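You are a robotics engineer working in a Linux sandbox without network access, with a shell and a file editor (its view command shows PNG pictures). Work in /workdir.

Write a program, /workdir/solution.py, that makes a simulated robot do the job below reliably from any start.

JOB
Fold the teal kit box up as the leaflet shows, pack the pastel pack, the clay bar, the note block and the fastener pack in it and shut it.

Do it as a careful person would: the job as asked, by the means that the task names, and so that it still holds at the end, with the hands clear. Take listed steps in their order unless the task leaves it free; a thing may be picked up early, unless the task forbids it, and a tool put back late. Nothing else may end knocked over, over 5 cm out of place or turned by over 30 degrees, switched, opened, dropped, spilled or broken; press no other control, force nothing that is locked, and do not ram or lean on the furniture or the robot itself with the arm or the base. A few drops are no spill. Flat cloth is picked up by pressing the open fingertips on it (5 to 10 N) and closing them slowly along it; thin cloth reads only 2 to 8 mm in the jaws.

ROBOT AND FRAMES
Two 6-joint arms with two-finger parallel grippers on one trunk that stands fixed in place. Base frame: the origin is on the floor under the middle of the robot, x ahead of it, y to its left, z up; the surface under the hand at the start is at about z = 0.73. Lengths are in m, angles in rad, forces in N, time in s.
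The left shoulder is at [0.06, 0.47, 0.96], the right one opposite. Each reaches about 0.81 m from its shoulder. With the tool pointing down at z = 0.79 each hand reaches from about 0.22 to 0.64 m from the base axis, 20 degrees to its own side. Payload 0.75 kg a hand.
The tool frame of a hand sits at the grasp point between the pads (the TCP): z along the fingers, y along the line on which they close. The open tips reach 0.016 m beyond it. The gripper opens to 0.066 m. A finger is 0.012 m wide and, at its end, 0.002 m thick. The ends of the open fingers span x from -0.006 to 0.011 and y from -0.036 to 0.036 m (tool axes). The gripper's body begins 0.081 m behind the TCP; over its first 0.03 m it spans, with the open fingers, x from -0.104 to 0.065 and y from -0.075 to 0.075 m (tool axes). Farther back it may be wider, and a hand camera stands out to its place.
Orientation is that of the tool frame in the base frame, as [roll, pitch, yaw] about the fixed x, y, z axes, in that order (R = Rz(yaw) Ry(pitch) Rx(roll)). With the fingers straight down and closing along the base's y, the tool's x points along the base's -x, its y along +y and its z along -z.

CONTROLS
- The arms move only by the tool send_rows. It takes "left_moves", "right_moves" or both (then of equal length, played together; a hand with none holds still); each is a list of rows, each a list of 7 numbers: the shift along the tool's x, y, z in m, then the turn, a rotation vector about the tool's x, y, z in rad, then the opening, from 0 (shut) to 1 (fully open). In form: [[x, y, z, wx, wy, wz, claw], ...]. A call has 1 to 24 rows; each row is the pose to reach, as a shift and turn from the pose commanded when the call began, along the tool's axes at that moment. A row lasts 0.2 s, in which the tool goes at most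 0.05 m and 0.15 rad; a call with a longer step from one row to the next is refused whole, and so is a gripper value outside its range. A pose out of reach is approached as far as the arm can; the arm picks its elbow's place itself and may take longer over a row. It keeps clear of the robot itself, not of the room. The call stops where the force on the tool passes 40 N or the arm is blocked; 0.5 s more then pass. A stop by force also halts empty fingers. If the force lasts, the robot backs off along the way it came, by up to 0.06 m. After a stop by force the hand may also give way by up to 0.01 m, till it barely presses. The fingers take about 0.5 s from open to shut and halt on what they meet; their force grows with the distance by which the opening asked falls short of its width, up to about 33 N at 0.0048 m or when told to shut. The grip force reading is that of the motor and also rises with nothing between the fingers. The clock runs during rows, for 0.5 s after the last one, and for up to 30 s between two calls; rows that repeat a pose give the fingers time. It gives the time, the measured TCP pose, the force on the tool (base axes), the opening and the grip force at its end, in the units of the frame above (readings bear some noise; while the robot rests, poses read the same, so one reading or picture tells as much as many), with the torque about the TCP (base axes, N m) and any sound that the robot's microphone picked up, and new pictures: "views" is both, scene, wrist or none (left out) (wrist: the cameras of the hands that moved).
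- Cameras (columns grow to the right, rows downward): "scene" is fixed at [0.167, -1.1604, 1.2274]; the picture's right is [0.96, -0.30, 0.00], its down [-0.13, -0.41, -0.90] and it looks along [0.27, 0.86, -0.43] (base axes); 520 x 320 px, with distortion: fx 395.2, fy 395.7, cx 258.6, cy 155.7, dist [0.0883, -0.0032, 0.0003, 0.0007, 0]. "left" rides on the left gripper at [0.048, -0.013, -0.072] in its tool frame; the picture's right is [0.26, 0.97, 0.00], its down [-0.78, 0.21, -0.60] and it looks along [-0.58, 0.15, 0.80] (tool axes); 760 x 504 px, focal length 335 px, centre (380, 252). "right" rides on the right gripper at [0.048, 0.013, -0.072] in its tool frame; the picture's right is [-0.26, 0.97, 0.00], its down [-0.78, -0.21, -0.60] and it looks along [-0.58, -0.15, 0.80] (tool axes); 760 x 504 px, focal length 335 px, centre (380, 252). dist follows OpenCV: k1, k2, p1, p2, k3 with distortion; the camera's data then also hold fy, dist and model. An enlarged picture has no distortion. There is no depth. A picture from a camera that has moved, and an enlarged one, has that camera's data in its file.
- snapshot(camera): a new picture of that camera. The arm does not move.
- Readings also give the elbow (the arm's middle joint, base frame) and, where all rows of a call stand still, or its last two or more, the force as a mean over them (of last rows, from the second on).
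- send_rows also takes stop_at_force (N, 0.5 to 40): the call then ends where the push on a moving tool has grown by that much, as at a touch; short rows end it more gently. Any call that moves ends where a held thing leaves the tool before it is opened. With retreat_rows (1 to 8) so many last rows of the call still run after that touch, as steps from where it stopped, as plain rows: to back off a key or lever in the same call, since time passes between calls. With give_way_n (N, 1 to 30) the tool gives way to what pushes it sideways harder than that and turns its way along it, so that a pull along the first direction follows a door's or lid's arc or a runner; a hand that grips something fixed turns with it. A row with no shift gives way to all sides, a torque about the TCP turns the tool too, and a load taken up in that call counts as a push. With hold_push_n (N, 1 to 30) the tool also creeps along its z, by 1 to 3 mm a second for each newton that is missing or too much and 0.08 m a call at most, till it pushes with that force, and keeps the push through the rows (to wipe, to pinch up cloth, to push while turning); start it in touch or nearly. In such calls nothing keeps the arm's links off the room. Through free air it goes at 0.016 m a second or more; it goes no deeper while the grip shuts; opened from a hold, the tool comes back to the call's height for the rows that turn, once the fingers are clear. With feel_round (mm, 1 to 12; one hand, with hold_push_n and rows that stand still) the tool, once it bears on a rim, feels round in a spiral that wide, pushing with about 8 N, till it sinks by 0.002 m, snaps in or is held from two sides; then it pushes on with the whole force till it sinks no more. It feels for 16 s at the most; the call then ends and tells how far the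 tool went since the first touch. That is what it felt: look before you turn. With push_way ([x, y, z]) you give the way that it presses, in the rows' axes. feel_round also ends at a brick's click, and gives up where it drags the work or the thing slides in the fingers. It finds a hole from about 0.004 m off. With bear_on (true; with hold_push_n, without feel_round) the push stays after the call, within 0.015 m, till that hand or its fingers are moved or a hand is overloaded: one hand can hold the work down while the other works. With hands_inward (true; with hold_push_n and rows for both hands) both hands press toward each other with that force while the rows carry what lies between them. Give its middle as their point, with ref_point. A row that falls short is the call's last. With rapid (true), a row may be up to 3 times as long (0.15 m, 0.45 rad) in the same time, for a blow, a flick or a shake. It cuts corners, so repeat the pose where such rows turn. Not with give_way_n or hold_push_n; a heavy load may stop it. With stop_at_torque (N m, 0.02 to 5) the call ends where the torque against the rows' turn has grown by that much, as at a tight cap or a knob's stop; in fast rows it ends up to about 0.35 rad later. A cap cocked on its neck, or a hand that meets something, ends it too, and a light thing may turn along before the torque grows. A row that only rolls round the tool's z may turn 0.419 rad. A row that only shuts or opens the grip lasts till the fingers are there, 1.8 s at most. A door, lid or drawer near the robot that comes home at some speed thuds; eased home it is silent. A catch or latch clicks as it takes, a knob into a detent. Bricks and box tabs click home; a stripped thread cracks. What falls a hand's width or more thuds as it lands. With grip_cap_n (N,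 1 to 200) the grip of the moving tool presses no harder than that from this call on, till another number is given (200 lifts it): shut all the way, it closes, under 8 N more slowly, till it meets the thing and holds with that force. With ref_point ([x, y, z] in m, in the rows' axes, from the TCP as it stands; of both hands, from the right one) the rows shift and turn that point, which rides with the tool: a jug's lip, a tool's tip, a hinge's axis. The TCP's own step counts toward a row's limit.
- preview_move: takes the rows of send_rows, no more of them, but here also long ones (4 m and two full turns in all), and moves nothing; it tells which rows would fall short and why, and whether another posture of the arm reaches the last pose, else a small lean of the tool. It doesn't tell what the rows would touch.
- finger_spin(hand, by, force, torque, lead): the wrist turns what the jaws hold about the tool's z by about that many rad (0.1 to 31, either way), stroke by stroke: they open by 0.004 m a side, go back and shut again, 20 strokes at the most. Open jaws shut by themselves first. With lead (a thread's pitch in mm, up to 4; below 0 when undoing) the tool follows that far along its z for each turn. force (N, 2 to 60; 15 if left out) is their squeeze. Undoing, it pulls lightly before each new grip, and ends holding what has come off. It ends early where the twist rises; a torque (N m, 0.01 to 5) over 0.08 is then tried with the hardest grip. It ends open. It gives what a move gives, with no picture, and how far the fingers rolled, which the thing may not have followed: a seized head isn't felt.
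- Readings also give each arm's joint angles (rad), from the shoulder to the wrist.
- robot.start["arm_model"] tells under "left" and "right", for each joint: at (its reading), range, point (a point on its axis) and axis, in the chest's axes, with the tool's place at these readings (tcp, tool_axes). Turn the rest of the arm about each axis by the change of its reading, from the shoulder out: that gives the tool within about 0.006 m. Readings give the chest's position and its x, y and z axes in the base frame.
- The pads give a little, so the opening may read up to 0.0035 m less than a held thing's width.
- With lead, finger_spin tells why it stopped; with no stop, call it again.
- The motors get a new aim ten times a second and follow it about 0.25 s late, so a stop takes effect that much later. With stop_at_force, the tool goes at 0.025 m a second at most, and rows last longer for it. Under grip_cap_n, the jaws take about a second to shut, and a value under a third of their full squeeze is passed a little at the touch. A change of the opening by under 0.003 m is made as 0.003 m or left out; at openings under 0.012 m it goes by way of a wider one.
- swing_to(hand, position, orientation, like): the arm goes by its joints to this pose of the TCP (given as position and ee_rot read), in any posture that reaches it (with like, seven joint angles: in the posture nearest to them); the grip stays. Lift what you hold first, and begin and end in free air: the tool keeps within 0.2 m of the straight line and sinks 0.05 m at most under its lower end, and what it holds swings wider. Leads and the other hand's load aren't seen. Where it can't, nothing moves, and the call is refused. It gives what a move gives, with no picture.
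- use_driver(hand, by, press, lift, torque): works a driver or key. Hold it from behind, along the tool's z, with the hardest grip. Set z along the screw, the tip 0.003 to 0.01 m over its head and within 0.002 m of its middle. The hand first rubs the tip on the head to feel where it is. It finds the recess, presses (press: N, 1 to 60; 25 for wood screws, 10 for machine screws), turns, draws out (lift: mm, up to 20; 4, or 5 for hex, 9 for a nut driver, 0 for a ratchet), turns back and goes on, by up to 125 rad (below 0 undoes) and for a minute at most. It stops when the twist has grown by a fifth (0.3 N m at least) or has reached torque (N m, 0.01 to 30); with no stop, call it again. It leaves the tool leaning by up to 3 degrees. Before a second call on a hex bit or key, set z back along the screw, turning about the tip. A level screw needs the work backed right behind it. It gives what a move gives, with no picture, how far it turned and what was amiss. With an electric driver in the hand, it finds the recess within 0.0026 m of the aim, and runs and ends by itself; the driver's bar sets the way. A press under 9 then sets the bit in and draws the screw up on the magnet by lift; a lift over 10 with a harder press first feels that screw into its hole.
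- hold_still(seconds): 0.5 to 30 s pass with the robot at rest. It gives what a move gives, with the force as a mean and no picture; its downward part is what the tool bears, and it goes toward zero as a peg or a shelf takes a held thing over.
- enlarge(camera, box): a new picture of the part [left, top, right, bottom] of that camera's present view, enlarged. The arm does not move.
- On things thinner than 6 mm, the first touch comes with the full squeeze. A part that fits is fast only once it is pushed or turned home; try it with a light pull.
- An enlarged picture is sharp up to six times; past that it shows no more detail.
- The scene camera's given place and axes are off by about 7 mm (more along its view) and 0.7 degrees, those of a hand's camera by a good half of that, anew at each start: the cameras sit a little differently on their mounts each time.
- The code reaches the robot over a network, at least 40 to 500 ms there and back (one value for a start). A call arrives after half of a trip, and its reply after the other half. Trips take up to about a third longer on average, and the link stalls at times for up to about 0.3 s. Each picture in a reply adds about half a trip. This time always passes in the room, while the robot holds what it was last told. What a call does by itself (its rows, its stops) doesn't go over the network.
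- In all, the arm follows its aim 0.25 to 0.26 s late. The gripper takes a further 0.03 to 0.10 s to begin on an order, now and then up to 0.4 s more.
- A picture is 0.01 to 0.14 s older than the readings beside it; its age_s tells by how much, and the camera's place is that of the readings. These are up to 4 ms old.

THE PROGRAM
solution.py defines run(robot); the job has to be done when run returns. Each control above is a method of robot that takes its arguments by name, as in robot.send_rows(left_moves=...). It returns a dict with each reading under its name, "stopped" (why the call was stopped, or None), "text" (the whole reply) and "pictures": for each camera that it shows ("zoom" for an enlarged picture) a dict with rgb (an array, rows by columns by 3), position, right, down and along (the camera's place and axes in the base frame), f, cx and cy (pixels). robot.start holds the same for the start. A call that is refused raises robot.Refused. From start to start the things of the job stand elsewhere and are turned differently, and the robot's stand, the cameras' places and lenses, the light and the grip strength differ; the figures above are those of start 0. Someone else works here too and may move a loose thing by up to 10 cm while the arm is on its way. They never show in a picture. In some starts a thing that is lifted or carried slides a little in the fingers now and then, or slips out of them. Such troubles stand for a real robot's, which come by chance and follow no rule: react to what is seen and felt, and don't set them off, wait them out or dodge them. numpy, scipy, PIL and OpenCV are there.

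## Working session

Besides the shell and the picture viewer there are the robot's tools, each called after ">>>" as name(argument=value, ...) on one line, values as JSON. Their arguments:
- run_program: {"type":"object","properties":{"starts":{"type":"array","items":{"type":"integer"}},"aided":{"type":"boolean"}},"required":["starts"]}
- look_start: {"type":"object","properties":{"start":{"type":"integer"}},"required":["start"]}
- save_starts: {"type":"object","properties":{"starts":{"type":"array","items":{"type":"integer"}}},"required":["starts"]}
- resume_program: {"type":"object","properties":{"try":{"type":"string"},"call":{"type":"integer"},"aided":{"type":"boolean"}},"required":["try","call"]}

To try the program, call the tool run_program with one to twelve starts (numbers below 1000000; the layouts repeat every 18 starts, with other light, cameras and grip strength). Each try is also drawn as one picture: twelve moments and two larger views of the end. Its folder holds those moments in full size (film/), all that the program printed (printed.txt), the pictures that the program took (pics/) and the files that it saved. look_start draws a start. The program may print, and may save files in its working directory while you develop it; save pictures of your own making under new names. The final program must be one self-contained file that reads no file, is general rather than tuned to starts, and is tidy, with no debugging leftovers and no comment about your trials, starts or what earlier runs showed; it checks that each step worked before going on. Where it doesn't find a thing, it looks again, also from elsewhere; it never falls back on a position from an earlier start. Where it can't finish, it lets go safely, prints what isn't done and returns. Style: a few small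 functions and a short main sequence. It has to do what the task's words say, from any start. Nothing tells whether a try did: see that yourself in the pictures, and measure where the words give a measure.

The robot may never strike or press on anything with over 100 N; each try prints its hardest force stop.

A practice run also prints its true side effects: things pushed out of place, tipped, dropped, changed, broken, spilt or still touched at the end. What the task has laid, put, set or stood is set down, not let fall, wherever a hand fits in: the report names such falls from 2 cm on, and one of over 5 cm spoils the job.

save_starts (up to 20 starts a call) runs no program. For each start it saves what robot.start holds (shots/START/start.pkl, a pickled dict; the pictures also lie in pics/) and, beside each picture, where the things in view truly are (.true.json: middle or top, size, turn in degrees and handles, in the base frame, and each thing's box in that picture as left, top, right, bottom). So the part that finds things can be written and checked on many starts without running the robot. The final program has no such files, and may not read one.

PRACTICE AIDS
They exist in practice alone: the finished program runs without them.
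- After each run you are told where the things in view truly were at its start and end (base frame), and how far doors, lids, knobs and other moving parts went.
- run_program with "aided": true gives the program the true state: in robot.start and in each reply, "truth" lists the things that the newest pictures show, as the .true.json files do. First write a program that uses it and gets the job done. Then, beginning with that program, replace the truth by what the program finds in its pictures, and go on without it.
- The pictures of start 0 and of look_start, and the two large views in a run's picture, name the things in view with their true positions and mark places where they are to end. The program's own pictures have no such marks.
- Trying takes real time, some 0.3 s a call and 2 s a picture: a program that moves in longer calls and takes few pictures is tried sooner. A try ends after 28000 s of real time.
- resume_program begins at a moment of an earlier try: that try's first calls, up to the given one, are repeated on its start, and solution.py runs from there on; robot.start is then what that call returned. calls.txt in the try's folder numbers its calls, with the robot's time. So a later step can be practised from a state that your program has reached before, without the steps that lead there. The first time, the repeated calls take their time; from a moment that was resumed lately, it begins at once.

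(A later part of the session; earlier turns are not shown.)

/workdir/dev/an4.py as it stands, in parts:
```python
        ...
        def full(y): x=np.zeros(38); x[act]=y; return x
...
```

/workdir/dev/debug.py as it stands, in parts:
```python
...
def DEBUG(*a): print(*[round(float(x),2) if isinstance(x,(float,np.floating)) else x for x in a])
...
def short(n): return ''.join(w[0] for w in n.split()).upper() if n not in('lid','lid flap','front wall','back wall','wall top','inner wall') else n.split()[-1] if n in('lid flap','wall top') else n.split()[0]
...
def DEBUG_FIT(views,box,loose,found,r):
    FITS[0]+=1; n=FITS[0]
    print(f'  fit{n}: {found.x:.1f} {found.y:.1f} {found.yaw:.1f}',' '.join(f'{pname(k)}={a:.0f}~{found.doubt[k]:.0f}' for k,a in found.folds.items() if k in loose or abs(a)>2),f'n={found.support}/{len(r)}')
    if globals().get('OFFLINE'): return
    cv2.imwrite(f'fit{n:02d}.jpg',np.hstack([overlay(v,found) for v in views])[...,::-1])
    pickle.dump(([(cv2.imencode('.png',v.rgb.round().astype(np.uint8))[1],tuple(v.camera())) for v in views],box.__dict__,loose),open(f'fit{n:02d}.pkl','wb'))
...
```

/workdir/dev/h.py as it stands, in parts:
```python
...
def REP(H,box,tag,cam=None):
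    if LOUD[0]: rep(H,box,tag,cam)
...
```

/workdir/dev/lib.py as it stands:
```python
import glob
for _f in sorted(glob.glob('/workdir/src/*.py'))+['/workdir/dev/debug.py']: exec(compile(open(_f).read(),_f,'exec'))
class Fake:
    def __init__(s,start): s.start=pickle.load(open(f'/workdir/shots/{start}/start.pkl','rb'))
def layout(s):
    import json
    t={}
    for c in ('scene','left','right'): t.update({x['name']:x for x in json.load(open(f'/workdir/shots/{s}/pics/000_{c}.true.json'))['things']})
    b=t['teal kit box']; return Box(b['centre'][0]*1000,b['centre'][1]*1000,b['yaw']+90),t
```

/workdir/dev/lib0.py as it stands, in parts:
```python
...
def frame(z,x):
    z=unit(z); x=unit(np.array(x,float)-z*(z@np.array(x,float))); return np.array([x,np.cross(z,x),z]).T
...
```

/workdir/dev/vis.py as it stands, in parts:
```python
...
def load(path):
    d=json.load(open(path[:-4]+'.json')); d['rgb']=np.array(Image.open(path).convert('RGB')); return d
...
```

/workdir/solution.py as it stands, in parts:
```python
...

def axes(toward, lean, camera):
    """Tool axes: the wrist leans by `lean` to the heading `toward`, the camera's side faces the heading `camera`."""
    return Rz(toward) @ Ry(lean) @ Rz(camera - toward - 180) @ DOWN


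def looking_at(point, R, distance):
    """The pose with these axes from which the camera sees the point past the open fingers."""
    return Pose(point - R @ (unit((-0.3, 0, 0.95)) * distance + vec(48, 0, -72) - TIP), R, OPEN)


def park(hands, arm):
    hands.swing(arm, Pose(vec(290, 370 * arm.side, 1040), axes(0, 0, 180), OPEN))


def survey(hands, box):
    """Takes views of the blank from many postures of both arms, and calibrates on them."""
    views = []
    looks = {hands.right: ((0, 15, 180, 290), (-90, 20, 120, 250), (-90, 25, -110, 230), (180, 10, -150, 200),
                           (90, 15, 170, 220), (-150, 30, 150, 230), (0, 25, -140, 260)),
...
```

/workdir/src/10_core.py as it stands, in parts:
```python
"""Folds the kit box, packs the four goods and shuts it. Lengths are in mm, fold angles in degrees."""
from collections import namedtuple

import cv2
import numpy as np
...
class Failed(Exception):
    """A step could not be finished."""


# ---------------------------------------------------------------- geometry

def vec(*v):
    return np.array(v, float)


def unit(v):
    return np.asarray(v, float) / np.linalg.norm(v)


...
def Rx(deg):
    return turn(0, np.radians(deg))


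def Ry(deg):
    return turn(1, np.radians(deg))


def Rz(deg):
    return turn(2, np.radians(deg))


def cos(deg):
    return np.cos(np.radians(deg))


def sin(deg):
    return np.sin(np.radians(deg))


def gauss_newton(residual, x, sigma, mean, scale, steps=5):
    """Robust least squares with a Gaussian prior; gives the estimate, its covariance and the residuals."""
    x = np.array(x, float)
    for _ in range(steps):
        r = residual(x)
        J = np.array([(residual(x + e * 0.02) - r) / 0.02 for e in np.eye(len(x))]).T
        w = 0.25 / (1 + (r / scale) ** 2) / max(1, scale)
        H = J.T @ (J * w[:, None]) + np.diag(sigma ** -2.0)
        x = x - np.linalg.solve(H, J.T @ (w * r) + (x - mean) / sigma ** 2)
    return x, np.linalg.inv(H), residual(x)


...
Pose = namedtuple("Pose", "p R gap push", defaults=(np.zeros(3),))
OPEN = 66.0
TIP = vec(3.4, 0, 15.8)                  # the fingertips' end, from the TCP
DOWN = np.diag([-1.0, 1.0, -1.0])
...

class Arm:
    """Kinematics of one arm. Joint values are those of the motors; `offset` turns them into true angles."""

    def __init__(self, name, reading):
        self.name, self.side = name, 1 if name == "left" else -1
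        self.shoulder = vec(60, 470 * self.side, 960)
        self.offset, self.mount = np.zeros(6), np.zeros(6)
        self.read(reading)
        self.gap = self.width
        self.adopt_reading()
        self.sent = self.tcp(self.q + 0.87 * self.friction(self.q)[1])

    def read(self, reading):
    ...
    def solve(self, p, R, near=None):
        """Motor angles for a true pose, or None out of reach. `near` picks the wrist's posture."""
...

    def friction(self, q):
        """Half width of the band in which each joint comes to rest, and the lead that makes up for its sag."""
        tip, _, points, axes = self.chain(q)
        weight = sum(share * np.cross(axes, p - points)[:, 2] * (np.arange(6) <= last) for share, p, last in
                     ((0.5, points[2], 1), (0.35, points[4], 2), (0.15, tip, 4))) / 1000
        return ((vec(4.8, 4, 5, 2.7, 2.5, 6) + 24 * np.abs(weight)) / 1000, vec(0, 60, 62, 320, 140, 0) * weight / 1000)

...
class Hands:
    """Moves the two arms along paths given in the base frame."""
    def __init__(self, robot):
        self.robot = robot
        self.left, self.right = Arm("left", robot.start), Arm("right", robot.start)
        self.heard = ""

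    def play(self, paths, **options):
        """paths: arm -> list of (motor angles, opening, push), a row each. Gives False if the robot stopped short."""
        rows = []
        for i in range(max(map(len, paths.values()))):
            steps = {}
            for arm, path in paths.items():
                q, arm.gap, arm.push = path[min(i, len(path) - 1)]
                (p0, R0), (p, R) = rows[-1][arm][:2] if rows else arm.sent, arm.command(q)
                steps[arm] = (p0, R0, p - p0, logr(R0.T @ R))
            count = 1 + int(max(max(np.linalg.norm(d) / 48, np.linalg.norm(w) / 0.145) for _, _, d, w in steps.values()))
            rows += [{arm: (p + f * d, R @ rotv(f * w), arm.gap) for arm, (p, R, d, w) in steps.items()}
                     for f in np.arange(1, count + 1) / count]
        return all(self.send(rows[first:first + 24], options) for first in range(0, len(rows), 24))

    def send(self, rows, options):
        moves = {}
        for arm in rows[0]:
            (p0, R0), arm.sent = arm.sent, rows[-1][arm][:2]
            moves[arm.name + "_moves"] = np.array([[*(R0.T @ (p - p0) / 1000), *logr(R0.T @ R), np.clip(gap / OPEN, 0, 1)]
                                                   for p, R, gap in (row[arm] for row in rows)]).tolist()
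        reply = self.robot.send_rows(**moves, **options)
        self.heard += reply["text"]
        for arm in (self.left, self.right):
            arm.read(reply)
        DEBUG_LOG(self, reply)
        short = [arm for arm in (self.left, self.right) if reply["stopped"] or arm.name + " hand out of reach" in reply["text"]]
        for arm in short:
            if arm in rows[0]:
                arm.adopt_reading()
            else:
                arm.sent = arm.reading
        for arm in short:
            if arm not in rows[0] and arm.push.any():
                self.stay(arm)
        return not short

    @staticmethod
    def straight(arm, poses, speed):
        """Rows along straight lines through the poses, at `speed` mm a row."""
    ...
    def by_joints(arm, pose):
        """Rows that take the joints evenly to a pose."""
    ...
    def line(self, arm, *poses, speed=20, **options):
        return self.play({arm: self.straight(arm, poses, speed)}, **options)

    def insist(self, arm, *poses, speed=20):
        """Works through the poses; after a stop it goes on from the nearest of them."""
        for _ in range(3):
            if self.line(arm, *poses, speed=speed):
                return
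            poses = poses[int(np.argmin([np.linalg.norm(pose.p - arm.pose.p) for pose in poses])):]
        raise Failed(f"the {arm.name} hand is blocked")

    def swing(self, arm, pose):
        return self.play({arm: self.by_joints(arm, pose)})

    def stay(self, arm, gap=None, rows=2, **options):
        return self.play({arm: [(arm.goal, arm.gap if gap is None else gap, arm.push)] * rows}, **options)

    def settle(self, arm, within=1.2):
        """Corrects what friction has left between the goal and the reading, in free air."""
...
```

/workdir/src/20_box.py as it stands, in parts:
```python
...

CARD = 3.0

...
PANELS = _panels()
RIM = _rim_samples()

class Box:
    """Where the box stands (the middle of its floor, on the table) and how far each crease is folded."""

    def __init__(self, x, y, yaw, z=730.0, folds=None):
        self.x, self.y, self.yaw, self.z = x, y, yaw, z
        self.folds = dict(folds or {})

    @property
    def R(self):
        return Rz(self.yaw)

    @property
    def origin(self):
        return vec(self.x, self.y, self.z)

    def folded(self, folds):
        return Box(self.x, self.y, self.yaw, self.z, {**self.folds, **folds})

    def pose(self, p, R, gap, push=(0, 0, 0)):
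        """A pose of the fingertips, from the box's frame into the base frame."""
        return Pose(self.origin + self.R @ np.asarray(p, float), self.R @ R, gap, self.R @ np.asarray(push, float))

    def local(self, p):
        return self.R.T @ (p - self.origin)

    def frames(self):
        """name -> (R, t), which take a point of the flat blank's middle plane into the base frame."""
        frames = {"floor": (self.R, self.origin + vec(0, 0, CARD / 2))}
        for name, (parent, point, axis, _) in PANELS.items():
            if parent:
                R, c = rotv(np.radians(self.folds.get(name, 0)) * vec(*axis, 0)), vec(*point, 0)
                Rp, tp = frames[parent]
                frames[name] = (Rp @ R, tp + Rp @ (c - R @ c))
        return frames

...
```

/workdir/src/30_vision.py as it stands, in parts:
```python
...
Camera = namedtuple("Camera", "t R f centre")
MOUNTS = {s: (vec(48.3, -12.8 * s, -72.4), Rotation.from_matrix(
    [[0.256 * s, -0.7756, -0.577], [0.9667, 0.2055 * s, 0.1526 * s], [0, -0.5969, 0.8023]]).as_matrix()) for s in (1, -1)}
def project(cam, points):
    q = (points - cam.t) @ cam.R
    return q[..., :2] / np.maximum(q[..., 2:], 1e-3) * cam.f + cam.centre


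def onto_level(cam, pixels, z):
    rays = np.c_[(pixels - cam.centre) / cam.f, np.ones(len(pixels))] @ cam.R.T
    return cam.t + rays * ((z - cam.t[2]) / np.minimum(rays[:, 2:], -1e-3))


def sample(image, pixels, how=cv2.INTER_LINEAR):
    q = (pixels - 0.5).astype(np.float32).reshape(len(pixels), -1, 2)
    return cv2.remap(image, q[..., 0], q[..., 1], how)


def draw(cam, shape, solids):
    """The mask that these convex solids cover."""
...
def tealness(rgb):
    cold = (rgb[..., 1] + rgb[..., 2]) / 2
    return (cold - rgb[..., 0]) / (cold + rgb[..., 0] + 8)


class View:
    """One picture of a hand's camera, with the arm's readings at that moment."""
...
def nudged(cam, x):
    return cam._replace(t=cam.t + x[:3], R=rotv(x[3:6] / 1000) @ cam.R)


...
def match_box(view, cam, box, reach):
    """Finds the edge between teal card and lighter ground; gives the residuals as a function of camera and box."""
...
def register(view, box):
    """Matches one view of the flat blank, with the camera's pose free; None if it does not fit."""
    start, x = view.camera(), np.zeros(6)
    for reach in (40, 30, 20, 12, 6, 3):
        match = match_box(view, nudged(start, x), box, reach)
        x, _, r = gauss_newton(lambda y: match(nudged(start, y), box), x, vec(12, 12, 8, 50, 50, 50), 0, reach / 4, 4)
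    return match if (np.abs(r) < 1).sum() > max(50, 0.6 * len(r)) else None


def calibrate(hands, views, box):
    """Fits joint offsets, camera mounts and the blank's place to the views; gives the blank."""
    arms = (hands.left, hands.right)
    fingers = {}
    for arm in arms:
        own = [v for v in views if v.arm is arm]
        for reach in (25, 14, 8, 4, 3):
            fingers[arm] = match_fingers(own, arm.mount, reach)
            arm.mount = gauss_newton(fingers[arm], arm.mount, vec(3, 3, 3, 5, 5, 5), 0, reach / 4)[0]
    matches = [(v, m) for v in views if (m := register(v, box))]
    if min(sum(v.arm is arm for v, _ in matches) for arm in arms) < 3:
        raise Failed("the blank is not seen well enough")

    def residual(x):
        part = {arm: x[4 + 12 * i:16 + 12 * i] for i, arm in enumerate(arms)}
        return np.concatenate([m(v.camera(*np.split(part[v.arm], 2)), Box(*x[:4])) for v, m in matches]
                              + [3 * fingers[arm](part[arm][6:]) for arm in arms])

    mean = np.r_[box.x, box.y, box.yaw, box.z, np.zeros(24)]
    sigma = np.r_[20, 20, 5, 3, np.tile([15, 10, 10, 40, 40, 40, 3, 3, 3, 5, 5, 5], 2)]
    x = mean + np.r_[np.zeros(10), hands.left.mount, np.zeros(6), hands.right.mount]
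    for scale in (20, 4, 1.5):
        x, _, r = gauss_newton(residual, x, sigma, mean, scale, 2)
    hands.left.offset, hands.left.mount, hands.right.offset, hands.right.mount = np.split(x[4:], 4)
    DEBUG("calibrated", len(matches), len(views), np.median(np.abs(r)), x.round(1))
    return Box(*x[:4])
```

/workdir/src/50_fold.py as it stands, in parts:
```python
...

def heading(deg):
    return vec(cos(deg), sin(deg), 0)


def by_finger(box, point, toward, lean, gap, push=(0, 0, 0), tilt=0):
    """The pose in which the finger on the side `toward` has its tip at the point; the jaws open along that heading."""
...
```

View /workdir/m.png

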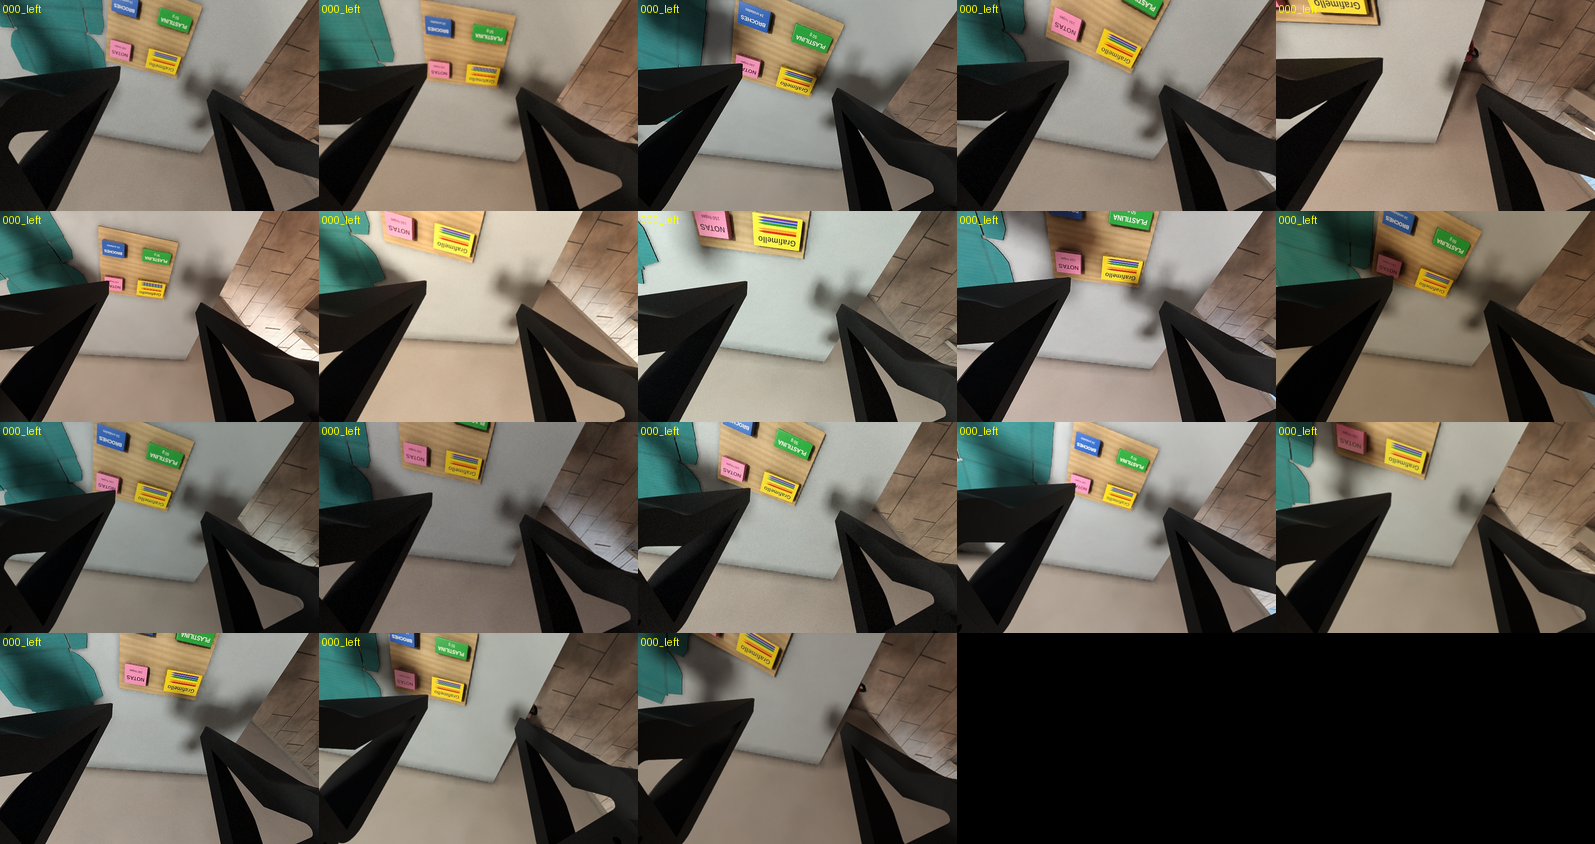

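```bash
cd /workdir && cat > dev/col.py <<'E'
exec(open('/workdir/dev/lib.py').read())
import json
for s in range(18):
    st=pickle.load(open(f'shots/{s}/start.pkl','rb')); P=st['pictures']['left']; rgb=cv2.GaussianBlur(P['rgb'].astype(np.float32),(0,0),.8)
    cam=Camera(1000*np.array(P['position']),np.array([P['right'],P['down'],P['along']]).T,P['f'],vec(P['cx'],P['cy']))
    g=np.mgrid[200:600:4,-100:330:4].reshape(2,-1).T; px=project(cam,np.c_[g,np.full(len(g),730.)]); ok=(px>0).all(1)&(px<(760,504)).all(1)
    c=sample(rgb,px[ok])[:,0]; c=c[c.min(1)>45]; w=np.median(c/c.mean(1,keepdims=True),0)
    hsv=cv2.cvtColor((rgb/w).astype(np.float32),cv2.COLOR_RGB2HSV); o=f'{s} w={np.round(w*100)} '
    for t in json.load(open(f'shots/{s}/pics/000_left.true.json'))['things']:
        if t['name'] in('pastel pack','clay bar','note block','fastener pack','school goods board'):
            l,tp,r,b=[int(x) for x in t['box']] if 'box' in t else [int(x) for x in t[[k for k in t if 'box' in k or 'pic' in k][0]]]
            h=hsv[max(tp,0):b,max(l,0):r].reshape(-1,3); lo,hi={'p':(42,70),'c':(90,150),'n':(310,370),'f':(200,245),'s':(15,42)}[t['name'][0]]
            hh=np.where(h[:,0]<10,h[:,0]+360,h[:,0]); m=(hh>lo)&(hh<hi)&(h[:,1]>.18)&(h[:,2]>45)
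            if m.sum()>150: o+='%s h%.0f-%.0f s%.2f-%.2f v%.0f|'%(t['name'][0],*np.percentile(hh[m],(10,90)),*np.percentile(h[m,1],(15,85)),np.median(h[m,2]))
    print(o)
E
python3 dev/col.py
```

```text
0 w=[102. 101.  97.] p h45-51 s0.70-0.86 v214|c h111-128 s0.36-0.71 v151|n h334-354 s0.37-0.42 v221|f h219-223 s0.31-0.65 v183|s h32-35 s0.37-0.45 v173|
1 w=[108. 101.  91.] p h44-53 s0.69-0.85 v192|c h113-129 s0.36-0.71 v153|n h332-356 s0.35-0.41 v213|f h219-224 s0.34-0.70 v181|s h33-36 s0.35-0.44 v175|
2 w=[100. 102.  98.] p h44-50 s0.69-0.86 v217|c h116-129 s0.47-0.73 v156|n h335-361 s0.38-0.49 v222|f h218-222 s0.36-0.71 v185|s h30-35 s0.36-0.46 v173|Traceback (most recent call last):
  File "/workdir/dev/col.py", line 11, in <module>
    l,tp,r,b=[int(x) for x in t['box']] if 'box' in t else [int(x) for x in t[[k for k in t if 'box' in k or 'pic' in k][0]]]
                                                                              ~~~~~~~~~~~~~~~~~~~~~~~~~~~~~~~~~~~~~~~~~~^^^
IndexError: list index out of range
```

```bash
cd /workdir && sed -i "s/if t\['name'\] in(/if any('box' in k or 'pic' in k for k in t) and t['name'] in(/" dev/col.py && python3 dev/col.py | tail -15; cat dev/easel.py
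```

```text
3 w=[103. 101.  96.] p h45-51 s0.71-0.89 v229|c h112-128 s0.41-0.73 v157|n h335-349 s0.38-0.42 v234|s h31-35 s0.37-0.45 v181|
4 w=[105. 101.  94.] p h49-54 s0.58-0.74 v231|n h337-366 s0.41-0.65 v103|s h30-35 s0.36-0.50 v196|
5 w=[106. 100.  94.] p h45-53 s0.67-0.83 v216|c h111-127 s0.36-0.69 v161|n h332-357 s0.35-0.47 v214|f h219-224 s0.35-0.72 v188|
6 w=[107. 101.  92.] p h49-64 s0.53-0.64 v239|n h313-351 s0.20-0.32 v238|s h32-36 s0.35-0.42 v224|
7 w=[ 98. 103.  99.] p h49-55 s0.60-0.77 v257|n h336-362 s0.36-0.46 v226|s h29-35 s0.36-0.49 v204|
8 w=[101. 100.  99.] p h45-54 s0.66-0.82 v234|c h121-129 s0.41-0.71 v176|n h338-358 s0.40-0.47 v176|f h222-228 s0.53-0.69 v71|s h25-35 s0.39-0.56 v152|
9 w=[111. 102.  86.] p h45-52 s0.73-0.90 v172|c h114-126 s0.41-0.73 v124|n h348-355 s0.44-0.51 v91|f h219-223 s0.35-0.74 v147|s h30-36 s0.40-0.54 v131|
10 w=[ 99. 102.  99.] p h45-50 s0.71-0.86 v200|c h113-128 s0.42-0.73 v139|n h335-360 s0.39-0.46 v206|f h219-223 s0.35-0.71 v172|s h32-35 s0.37-0.45 v163|
11 w=[102. 101.  98.] p h45-50 s0.72-0.88 v185|c h107-128 s0.47-0.70 v127|n h336-353 s0.39-0.44 v193|
12 w=[100. 102.  98.] p h45-53 s0.64-0.79 v237|c h118-129 s0.40-0.70 v174|n h333-362 s0.33-0.41 v239|f h218-222 s0.29-0.60 v209|s h31-35 s0.34-0.42 v197|
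13 w=[101. 101.  99.] p h45-53 s0.69-0.85 v243|c h109-128 s0.35-0.71 v179|n h329-356 s0.33-0.42 v246|f h218-223 s0.35-0.71 v218|s h33-35 s0.36-0.44 v208|
14 w=[104. 102.  94.] p h46-55 s0.61-0.75 v221|n h346-363 s0.42-0.54 v128|s h28-35 s0.36-0.55 v175|
15 w=[100. 102.  99.] p h45-50 s0.72-0.87 v220|c h113-128 s0.35-0.73 v159|n h336-348 s0.38-0.43 v240|s h32-35 s0.37-0.45 v186|
16 w=[100. 102.  97.] p h44-50 s0.68-0.83 v239|c h110-127 s0.33-0.63 v171|n h345-362 s0.40-0.46 v135|f h219-224 s0.31-0.69 v186|s h28-34 s0.38-0.50 v173|
17 w=[103. 101.  96.] p h46-50 s0.69-0.85 v201|
exec(open('/workdir/dev/lib.py').read())
from PIL import Image
ims=[]
for s in range(18):
    p=Fake(s).start['pictures']['scene']; im=p['rgb'].copy()
    K=np.array([[p['f'],0,p['cx']],[0,p.get('fy',p['f']),p['cy']],[0,0,1]]); d=np.array(p.get('dist',[0]*5),float)
    im=cv2.undistort(im,K,d)
    cam=Camera(1000*vec(*p['position']),np.array([p['right'],p['down'],p['along']]).T,p['f'],vec(p['cx'],p['cy']))
    X,Y=np.meshgrid(np.linspace(900,150,250),np.linspace(300,-750,350),indexing='ij')
    top=sample(im,project(cam,np.dstack([X,Y,X*0+730]))).copy()
    for x in range(200,900,100): cv2.line(top,(0,int((900-x)/3)),(350,int((900-x)/3)),(255,0,0) if x==400 else (120,120,255),1)
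    for y in range(-700,300,100): cv2.line(top,(int((300-y)/3),0),(int((300-y)/3),250),(255,0,0) if y==-300 else (120,120,255),1)
    cv2.putText(top,str(s),(3,15),0,.55,(255,255,0),2); ims.append(top[:,40:320])
Image.fromarray(np.vstack([np.hstack(ims[i:i+6]) for i in (0,6,12)])).save('m.png')
```

```bash
cd /workdir && mkdir -p old && cp -r src old/src_ctx7 && python3 - <<'E'
import re
def sub(f,a,b):
    s=open(f).read(); assert a in s,(f,a); open(f,'w').write(s.replace(a,b,1))
c='src/10_core.py'
sub(c,'from collections import namedtuple\n','from collections import namedtuple\nfrom functools import partial\n')
sub(c,'''def gauss_newton(''','''def heading(deg):
    return vec(cos(deg), sin(deg), 0)


def gauss_newton(''')
sub(c,'''        self.offset, self.mount = np.zeros(6), np.zeros(6)
''','''        self.offset, self.mount, self.white = np.zeros(6), np.zeros(6), np.ones(3)
''')
sub(c,'''    def friction(self, q):''','''    def reaches(self, pose):
        """Whether the pose is within reach with the elbow still bent."""
        q = self.solve(pose.p, pose.R)
        return q is not None and q[2] > 0.62

    def friction(self, q):''')
sub(c,'''        self.heard = ""
''','''        self.clicks, self.bare_table = 0, None
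''')
sub(c,'''a row each. Gives False if the robot stopped short."""''','''a row each."""''')
sub(c,'''        return all(self.send(rows[first:first + 24], options) for first in range(0, len(rows), 24))
''','''        for first in range(0, len(rows), 24):
            self.send(rows[first:first + 24], options)
''')
sub(c,'''        self.heard += reply["text"]
''','''        self.clicks += "click" in reply["text"]
''')
sub(c,'''        return not short
''','''        if short:
            raise Stopped(reply["stopped"] or f"the {short[0].name} hand fell short")
''')
sub(c,'''    """A step could not be finished."""
''','''    """A step could not be finished."""


class Stopped(Failed):
    """The robot ended a move early."""
''')
sub(c,'''        return self.play({arm: self.straight(arm, poses, speed)}, **options)''','''        self.play({arm: self.straight(arm, poses, speed)}, **options)''')
sub(c,'''            if self.line(arm, *poses, speed=speed):
                return
            poses = poses[''','''            try:
                return self.line(arm, *poses, speed=speed)
            except Stopped:
                poses = poses[''')
sub(c,'''        return self.play({arm: self.by_joints(arm, pose)})''','''        self.play({arm: self.by_joints(arm, pose)})''')
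sub(c,'''        return self.play({arm: [(arm.goal''','''        self.play({arm: [(arm.goal''')
sub(c,'''class Arm:''','''def axes(toward, lean, camera):
    """Tool axes: the wrist leans by `lean` to the heading `toward`, the camera's side faces the heading `camera`."""
    return Rz(toward) @ Ry(lean) @ Rz(camera - toward - 180) @ DOWN


def shifted(pose, shift):
    return pose._replace(p=pose.p + shift, push=np.zeros(3))


def raised(pose, height):
    return shifted(pose, vec(0, 0, height))


def backed(pose, distance):
    return shifted(pose, -distance * pose.R[:, 2])


class Arm:''')
b='src/20_box.py'
sub(b,'CARD = 3.0','TABLE, CARD = 730.0, 3.0')
sub(b,'''class Box:
    """Where the box stands (the middle of its floor, on the table) and how far each crease is folded."""

    def __init__(self, x, y, yaw, z=730.0, folds=None):
        self.x, self.y, self.yaw, self.z = x, y, yaw, z
        self.folds = dict(folds or {})

    @property
    def R(self):
        return Rz(self.yaw)

    @property
    def origin(self):
        return vec(self.x, self.y, self.z)

    def folded(self, folds):
        return Box(self.x, self.y, self.yaw, self.z, {**self.folds, **folds})

    def pose(self, p, R, gap, push=(0, 0, 0)):
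        """A pose of the fingertips, from the box's frame into the base frame."""
        return Pose(self.origin + self.R @ np.asarray(p, float), self.R @ R, gap, self.R @ np.asarray(push, float))

    def local(self, p):
        return self.R.T @ (p - self.origin)
''','''class Place:
    """Where a thing stands: the middle of its underside, and how it is turned."""

    def __init__(self, x, y, yaw, z):
        self.x, self.y, self.yaw, self.z = x, y, yaw, z
        self.origin, self.R = vec(x, y, z), Rz(yaw)

    def pose(self, p, R, gap, push=(0, 0, 0)):
        """A pose of the fingertips, from the thing's frame into the base frame."""
        return Pose(self.origin + self.R @ np.asarray(p, float), self.R @ R, gap, self.R @ np.asarray(push, float))

    def local(self, p):
        return (p - self.origin) @ self.R


class Box(Place):
    """Where the box's floor lies and how far each crease is folded."""

    def __init__(self, x, y, yaw, z=TABLE, folds=None):
        super().__init__(x, y, yaw, z)
        self.folds = dict(folds or {})

    def fold(self, name):
        return self.folds.get(name, 0)

    def folded(self, folds):
        return Box(self.x, self.y, self.yaw, self.z, {**self.folds, **folds})

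    def moved(self, x, y, yaw):
        return Box(x, y, yaw, self.z, self.folds)

    def point(self, name, u, v, w=0):
        """A point of the blank (w from its middle plane, up) on that panel, in the box's frame."""
        R, t = self.frames()[name]
        return self.local(t + R @ vec(u, v, w))
''')
sub(b,'self.folds.get(name, 0)) * vec','self.fold(name)) * vec')
v='src/30_vision.py'
sub(v,'''    start, x = view.camera(), np.zeros(6)
''','''    start, x, box = view.camera(), np.zeros(6), search([view], box, {})
''')
sub(v,'''        x, _, r = gauss_newton(residual, x, sigma, mean, scale, 2)
''','''        x, _, r = gauss_newton(residual, x, sigma, mean, scale, 2)
    if np.mean(np.abs(r) < 2) < 0.7:
        raise Failed("the views of the blank do not agree")
''')
E
cat > src/40_survey.py <<'E'


# ---------------------------------------------------------------- finding the blank

def looking_at(point, R, distance):
    """The pose with these axes from which the camera sees the point past the open fingers."""
    return Pose(point - R @ (unit((-0.3, 0, 0.95)) * distance + vec(48, 0, -72) - TIP), R, OPEN)


def park(hands, arm):
    """Takes a hand out of the other's way; the left one then overlooks the goods."""
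    pose = Pose(vec(340, 310, 1030), axes(0, 0, 90), OPEN) if arm.side > 0 else Pose(vec(290, -370, 1040), DOWN, OPEN)
    if np.linalg.norm(arm.pose.p - pose.p) > 1:
        hands.swing(arm, pose)


def view_at(hands, arm, pose):
    hands.swing(arm, pose)
    hands.stay(arm)
    return View(hands, arm)


def find_blank(hands):
    """Where the flat blank roughly lies."""
    guesses = [Box(x, y, yaw) for x in range(230, 500, 50) for y in range(-320, 30, 50) for yaw in (-30, 0, 30)]
    for x, y in ((390, -150), (390, -40), (360, -270), (480, -150)):
        view = view_at(hands, hands.right, looking_at(vec(x, y, TABLE), DOWN, 410))
        maps = card_maps([view])
        box = search([view], max(guesses, key=partial(overlap, maps)), {})
        if overlap(maps, box) > 0.5 * overlap([(cam, card * 0 + 1) for cam, card in maps], box) > 200:
            return box
    raise Failed("the blank is not found")


def table_colour(views):
    """The colour cast of a camera, taken from the grey table."""
    grid = np.mgrid[200:600:8, -250:300:8, TABLE:TABLE + 1].reshape(3, -1).T
    colours = np.vstack([sample(v.rgb, project(v.camera(), grid))[:, 0] for v in views])
    colours = colours[(colours.min(1) > 45) & (tealness(colours) < 0.12)]
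    return np.median(colours / colours.mean(1, keepdims=True), 0)


def survey(hands):
    """Finds the blank, takes views of it from many postures of both arms, and calibrates on them."""
    looks = {hands.right: ((0, 15, 180, 290), (-90, 20, 120, 250), (-90, 25, -110, 230), (180, 10, -150, 200),
                           (90, 15, 170, 220), (-150, 30, 150, 230), (0, 25, -140, 260)),
             hands.left: ((90, 25, 180, 290), (60, 35, 110, 250), (110, 35, -150, 230), (130, 35, 150, 210),
                          (90, 45, 90, 230), (45, 35, 170, 250), (100, 30, 60, 280))}
    park(hands, hands.left)
    box, views = find_blank(hands), []
    middle = vec(np.clip(box.x + 30, 350, 380), np.clip(box.y, -200, -100), TABLE)
    for arm in looks:
        own = []
        for toward, lean, camera, distance in looks[arm]:
            poses = (looking_at(middle + (0, d * arm.side, 0), axes(toward, lean, camera), distance) for d in range(0, 200, 20))
            own += [view_at(hands, arm, pose) for pose in list(filter(arm.reaches, poses))[:1]]
        arm.white = table_colour(own)
        views += own
        park(hands, arm)
    return calibrate(hands, views, box)
E
cat > src/45_track.py <<'E'


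# ---------------------------------------------------------------- following the box

def card_and_ground(rgb):
    """Masks of teal card and of light ground; what is dark is neither."""
    card = (tealness(rgb) > 0.2) & (np.abs(rgb[..., 1] - rgb[..., 2]) < 0.25 * rgb.max(2))
    return card, ~card & (rgb.max(2) > 70)


def card_maps(views):
    """For each view, at a quarter of its size: the camera, and a map that is +1 on card and -1 on ground."""
    maps = []
    for view in views:
        cam = view.camera()
        card, ground = card_and_ground(cv2.resize(view.rgb, None, fx=0.25, fy=0.25, interpolation=cv2.INTER_AREA))
        maps.append((cam._replace(f=cam.f / 4, centre=cam.centre / 4), card.astype(float) - ground))
    return maps


def overlap(maps, box):
    solids = box.solids()
    return sum(np.sum(draw(cam, card.shape, solids) * card) for cam, card in maps)


def search(views, box, loose):
    """Coarse place of the box and angles of the loose creases (name: range), by the area that it covers."""
    maps = card_maps(views)
    for step in (32, 16, 8, 4, 2):
        while True:
            moved = [box.moved(box.x + x, box.y + y, box.yaw + turned / 2)
                     for x, y, turned in step * np.vstack([np.zeros(3), np.eye(3), -np.eye(3)])]
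            best = int(np.argmax([overlap(maps, b) for b in moved]))
            box = moved[best]
            if best == 0:
                break
        for name, (low, high) in loose.items() if step in (8, 2) else ():
            now = box.fold(name)
            box = max((box.folded({name: a}) for a in [now, *np.arange(low, high + 1, 6)]),
                      key=lambda b: overlap(maps, b) - 0.15 * abs(b.fold(name) - now))
    return box


def fit(views, box, loose):
    """Fits the box's place and its creases to the views' edges; gives the box and how many edge points agree."""
    box = search(views, box, loose)
    names = [name for name in PANELS if name in loose or box.fold(name)]
    cams = [v.camera() for v in views]

    def unpack(x):
        return (Box(x[0], x[1], x[2], box.z, dict(zip(names, x[3:]))),
                [nudged(cam, y) for cam, y in zip(cams, x[3 + len(names):].reshape(-1, 6))])

    x = mean = np.r_[box.x, box.y, box.yaw, [box.fold(name) for name in names], np.zeros(6 * len(views))]
    sigma = np.r_[10, 10, 5, [12 if name in loose else 3 for name in names], np.tile([0.5] * 3 + [2] * 3, len(views))]
    for reach in (12, 6, 3):
        guess, seen_from = unpack(x)
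        matches = [match_box(v, cam, guess, reach) for v, cam in zip(views, seen_from)]

        def residual(y):
            b, c = unpack(y)
            return np.concatenate([match(cam, b) for match, cam in zip(matches, c)])

        x, _, r = gauss_newton(residual, x, sigma, mean, reach / 4, 2)
    DEBUG_FIT(views, box, loose, unpack(x)[0], r)
    return unpack(x)[0], int((np.abs(r) < 1).sum())


def view_from(hands, arm, point, toward, slant=35, distance=300):
    """A view of the point from this heading, `slant` off the vertical."""
    camera = point + Rz(toward) @ Ry(slant) @ vec(0, 0, distance)
    camera[2] = max(camera[2], TABLE + 245)
    poses = [Pose(camera - R @ (MOUNTS[arm.side][0] - TIP), R, OPEN)
             for R in (axes(toward, slant - less, toward) for less in (26, 34, 42, 50))]
    return view_at(hands, arm, next(filter(arm.reaches, poses), poses[-1]))


def scene_masks(hands):
    rgb = hands.robot.snapshot(camera="scene")["pictures"]["scene"]["rgb"]
    return card_and_ground(cv2.GaussianBlur(rgb.astype(np.float32), (0, 0), 1))


def observe(hands, box, loose):
    """Looks at the box with the right hand, again from elsewhere if need be, and gives it as it stands now."""
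    park(hands, hands.left)
    for headings in ((-130, 155), (170, -115), (140, -150)):
        centre = vec(60, 0, 60) if box.fold("back") + box.fold("lid") > 25 else vec(60 * ("back" in loose), 0, 0)
        found, support = fit([view_from(hands, hands.right, box.origin + box.R @ centre, h) for h in headings], box, loose)
        if support > 60 and np.linalg.norm(found.origin - box.origin) < 40:
            hands.bare_table = cv2.erode(scene_masks(hands)[1].astype(np.uint8), np.ones((5, 5))) > 0
            return found
        box = box.moved(found.x, found.y, found.yaw)
    raise Failed("the box is not seen well enough")


def check_unmoved(hands):
    """Before the first touch after a look: has card appeared where the scene camera saw none?"""
    bare, hands.bare_table = hands.bare_table, None
    if bare is not None:
        appeared = np.sum(scene_masks(hands)[0] & bare)
        DEBUG_MOVED(appeared)
        if appeared > 25:
            raise Failed("the box has been moved")
E
cat > src/47_goods.py <<'E'


# ---------------------------------------------------------------- seeing the goods

# Size (width, length, height), colour (hues and least saturation), place in the box and where along it it is gripped.
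Good = namedtuple("Good", "name size colour slot grip")
GOODS = (Good("note block", (38, 46, 17), (305, 372, 0.17), (24, -44), 10),
         Good("pastel pack", (46, 78, 17), (42, 68, 0.45), (29, 28), -22),
         Good("fastener pack", (32, 50, 18), (205, 240, 0.28), (-20, -41), 10),
         Good("clay bar", (30, 70, 18), (95, 142, 0.3), (-20, 30), -16))
WOOD, BOARD = (22, 42, 0.27), 9.0


def coloured(view, colour):
    low, high, saturation = colour
    hsv = cv2.cvtColor((view.rgb / view.arm.white).astype(np.float32), cv2.COLOR_RGB2HSV)
    return (((hsv[..., 0] - low) % 360 < high - low) & (hsv[..., 1] > saturation) & (hsv[..., 2] > 35)).astype(np.uint8)


def clutter(hands, box):
    """Points of the board and the goods that lie to the left of the box."""
    park(hands, hands.left)
    view = View(hands, hands.left)
    mask = np.max([coloured(view, colour) for colour in [WOOD] + [good.colour for good in GOODS]], 0)
    pixels = np.argwhere(cv2.morphologyEx(mask, cv2.MORPH_OPEN, np.ones((7, 7))))[::3, ::-1] + 0.5
    points = onto_level(view.camera(), pixels, box.z + BOARD)
    return points[(box.local(points)[:, 1] > 84) & (np.abs(points[:, 0] - 410) < 220)]


def spot(view, good, box, base=None):
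    """Where the good lies in this view, or None. Unless `base` is given, what is round it tells what it lies on."""
    mask = cv2.morphologyEx(coloured(view, good.colour), cv2.MORPH_OPEN, np.ones((3, 3)))
    mask = cv2.morphologyEx(mask, cv2.MORPH_CLOSE, np.ones((9, 9)))
    for contour in sorted(cv2.findContours(mask, cv2.RETR_EXTERNAL, cv2.CHAIN_APPROX_NONE)[0], key=cv2.contourArea)[::-1][:3]:
        hull = cv2.convexHull(contour)
        inside = cv2.fillConvexPoly(np.zeros_like(mask), hull, 1)
        ring = cv2.dilate(inside, np.ones((21, 21))) > cv2.dilate(inside, np.ones((9, 9)))
        z = base or box.z + (BOARD if coloured(view, WOOD)[ring].mean() > 0.25
                             else CARD * (card_and_ground(view.rgb)[0][ring].mean() > 0.4))
        points = onto_level(view.camera(), hull[:, 0] + 0.5, z + 0.75 * good.size[2])
        (x, y), sides, yaw = cv2.minAreaRect(points[:, :2].astype(np.float32))
        excess = np.sort(sides) - good.size[:2]
        DEBUG_SPOT(view, good, hull, x, y, yaw, z, excess)
        if (excess > -10).all() and (excess < 16).all():
            return Place(x, y, (yaw + 90 * (sides[0] > sides[1]) + 90) % 180 - 90, z)
    return None


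def find_good(hands, good, box):
    """Looks for the good on the board, in the box and round about."""
    for arm, x, y in ((hands.left, 380, box.y + 240), (hands.right, box.x, box.y + 30), (hands.left, 330, 230),
                      (hands.left, 450, 150), (hands.right, box.x + 80, box.y), (hands.right, box.x, box.y - 100)):
        park(hands, hands.right if arm is hands.left else hands.left)
        pose = looking_at(vec(x, y, box.z), axes(90 * arm.side, 16, -90 * arm.side), 340)
        place = arm.reaches(pose) and spot(view_at(hands, arm, pose), good, box)
        if place:
            return place
    raise Failed(f"the {good.name} is not found")
E
cat > src/50_moves.py <<'E'


# ---------------------------------------------------------------- handling card

def by_finger(box, point, toward, lean, gap, push=(0, 0, 0), tilt=0):
    """The pose in which the finger on the side `toward` has its tip at the point; the jaws open along that heading."""
    R = Rx(tilt) @ axes(toward, lean, toward + 90 * np.sign(sin(-135 - toward)))
    y = R[:, 1] * np.sign(R[:, 1] @ heading(toward))
    return box.pose(vec(*point) - y * gap / 2, R, gap, push)


def on_panel(box, name, point, fingers, camera, gap):
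    """The pose that straddles a panel; the point and the directions of fingers and camera are those on the flat blank."""
    R, t = box.frames()[name]
    z = unit((*fingers, 0))
    y = unit(np.cross(z, (*camera, 0)))
    return Pose(t + R @ vec(*point, 0), R @ np.array([np.cross(y, z), y, z]).T, gap)


def tipped(box, pose, u, angle):
    """The pose after the box has been tipped backward (forward if negative) about its crease at u."""
    R, crease = box.R @ Ry(angle) @ box.R.T, box.origin + box.R @ vec(u, 0, CARD / 2)
    return pose._replace(p=crease + R @ (pose.p - crease), R=R @ pose.R)


def chord(box, name, point, crease, toward):
    """Length and slope of the line from a crease on the table to a point of the blank."""
    d = box.point(name, *point) - vec(*crease, CARD / 2)
    return np.hypot(d @ heading(toward), d[2]), np.degrees(np.arctan2(d[2], d @ heading(toward)))


def touch(hands, arm, pose):
    """Comes down on the card and bears on it with the pose's push."""
    hands.swing(arm, raised(pose, 110))
    hands.line(arm, raised(pose, 55))
    check_unmoved(hands)
    hands.line(arm, raised(pose, 8))
    hands.line(arm, pose, speed=3)


def hold_down(hands, arm, box, point, lean, push):
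    """Pins the card to the table with the shut fingers; lean is (heading, least angle, heading of the camera)."""
    poses = [box.pose((*point, CARD + 1), axes(lean[0], lean[1] + more, lean[2]), 1.5, push) for more in range(0, 12, 2)]
    touch(hands, arm, next(filter(arm.reaches, poses), poses[-1]))


def let_go(hands, arm):
    pose = arm.pose
    hands.line(arm, raised(pose, 6), speed=3)
    hands.line(arm, raised(backed(pose, 50), 70))


def pinch(hands, arm, pose, *then):
    """Comes down over the card with the jaws as open as in the pose, goes on through `then`, and shuts them on it."""
    hands.swing(arm, backed(pose, 85))
    hands.line(arm, backed(pose, 40))
    hands.settle(arm)
    check_unmoved(hands)
    hands.line(arm, pose, *then, speed=10)
    hands.stay(arm, 0, 3)


def release(hands, arm, gap):
    hands.play({arm: [(arm.goal, gap, np.zeros(3))] * 2})
    hands.line(arm, backed(arm.pose, 80))


def take_a_set(hands):
    """Waits while a crease that is held bent loses some of its spring."""
    hands.robot.hold_still(seconds=12)


def withdraw(hands):
    """Lets go of whatever the hands hold and takes them clear, whatever they were doing."""
    for arm in (hands.right, hands.left):
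        gap = min(OPEN, arm.width + 12)
        for move in (partial(hands.play, {arm: [(arm.goal, gap, np.zeros(3))] * 3}, grip_cap_n=200),
                     lambda: hands.line(arm, backed(arm.pose, 60), raised(backed(arm.pose, 60), 60), speed=10)):
            try:
                if arm.pose.p[2] < TABLE + 200:
                    move()
            except (Failed, hands.robot.Refused):
                pass


class Arc:
    """The arc on which a panel turns up from the table: where its crease is, which way it lies, how far it reaches."""

    def __init__(self, box, crease, toward, reach, moment, tilt=0):
        self.box, self.crease, self.toward, self.reach = box, vec(*crease, CARD / 2), toward, reach
        self.lift, self.tilt = moment / reach, tilt

    def along(self, angle):
        return heading(self.toward) * cos(angle) + (0, 0, sin(angle))

    def pose(self, angle, depth, lean, gap, push=(0, 0, 0), clear=0):
        """The outer finger against the panel's edge, with its tip `depth` beyond it, or `clear` farther out."""
        edge = self.crease + self.reach * self.along(angle) - CARD / 2 * self.along(angle + 90)
        tip = edge - depth * self.along(max(angle, 85 - lean)) + clear * heading(self.toward)
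        return by_finger(self.box, tip, self.toward, lean, gap, push, self.tilt)

    def turn_up(self, hands, arm, rest, angle, leans, gap):
        """Presses a fingertip on the edge and lifts it by friction until the tip is under it and turns it on."""
        first = min(15, self.reach * sin(rest))

        def pose(a, clear=0):
            depth = np.interp(a, (rest + 25, rest + 55), (first, 15 if first > 2 else first))
            press = (3 + 2.3 * self.lift) * np.interp(a, (25, 75), (1 - first / 30, 0 if first > 2 else 1))
            lift = self.lift * np.interp(a, (rest, rest + 14, 60, 90), (0, 1, 1, 1.4))
            push = lift * self.along(a + 90) - max(press, 11 * (a == 0)) * self.along(a)
            return self.pose(a, depth, np.interp(a, (rest + 20, angle), leans), gap, push * (not clear), clear)

        start, down = pose(rest, 5 + first / 4), vec(0, 0, -3 * (first < 15))
        hands.swing(arm, backed(start, 70))
        hands.line(arm, backed(start, 7))
        hands.settle(arm)
        hands.line(arm, start._replace(push=down), speed=2)
        hands.line(arm, pose(rest)._replace(push=pose(rest).push + down), speed=1.5)
        angles = np.linspace(rest + np.degrees(8 / self.reach), angle, int((angle - rest) / 11) + 1)
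        hands.line(arm, *map(pose, angles), speed=16)
        REP(hands, self.box, 'turned', 'scene')
        return pose


# ---------------------------------------------------------------- moving the box

# Where the box is worked on: its x, the y that it need not pass, and the room that it needs to its left.
Station = namedtuple("Station", "x y room")


def free_y(box, station, obstacles):
    """The y nearest to the station's at which the box keeps clear of the obstacles."""
    rim = box.moved(station.x, 0, 0).place(RIM[:, 0].astype(int), np.c_[RIM[:, 1:3], np.zeros(len(RIM))])
    rim = rim[(rim[:, 2] < box.z + 40) & (rim[:, 1] > 70)]
    d = obstacles[:, None] - rim
    return min(station.y, d[..., 1][np.abs(d[..., 0]) < 20].min(initial=np.inf) - station.room)


def slide(hands, box, x, y):
    """Slides the box to a place, square to the robot: by its right side if that stands, else under the fingertips."""
    corner = (x, box.y) if y > box.y else (box.x, y)
    way = [box.moved(*corner, 0), box.moved(x, y, 0)]
    if box.fold(("side", -1)) > 70:
        def grip(b, gap=0):
            return on_panel(b, ("side", -1), (0, -104), (0, 1), (-1, 0), gap)

        pinch(hands, hands.right, grip(box, 26))
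        hands.line(hands.right, *map(grip, way), speed=12)
        release(hands, hands.right, 22)
    else:
        def press(b):
            return b.pose((50, -10, CARD), axes(0, 0, -90), OPEN, (0, 0, -8))

        touch(hands, hands.right, press(box))
        hands.line(hands.right, *map(press, way), speed=10)
        let_go(hands, hands.right)
    return way[-1]


def bring(hands, box, station):
    """Moves the box to the station unless it is there."""
    for _ in range(4):
        y = free_y(box, station, clutter(hands, box))
        DEBUG("  bring", box.x, box.y, box.yaw, "to", station.x, y)
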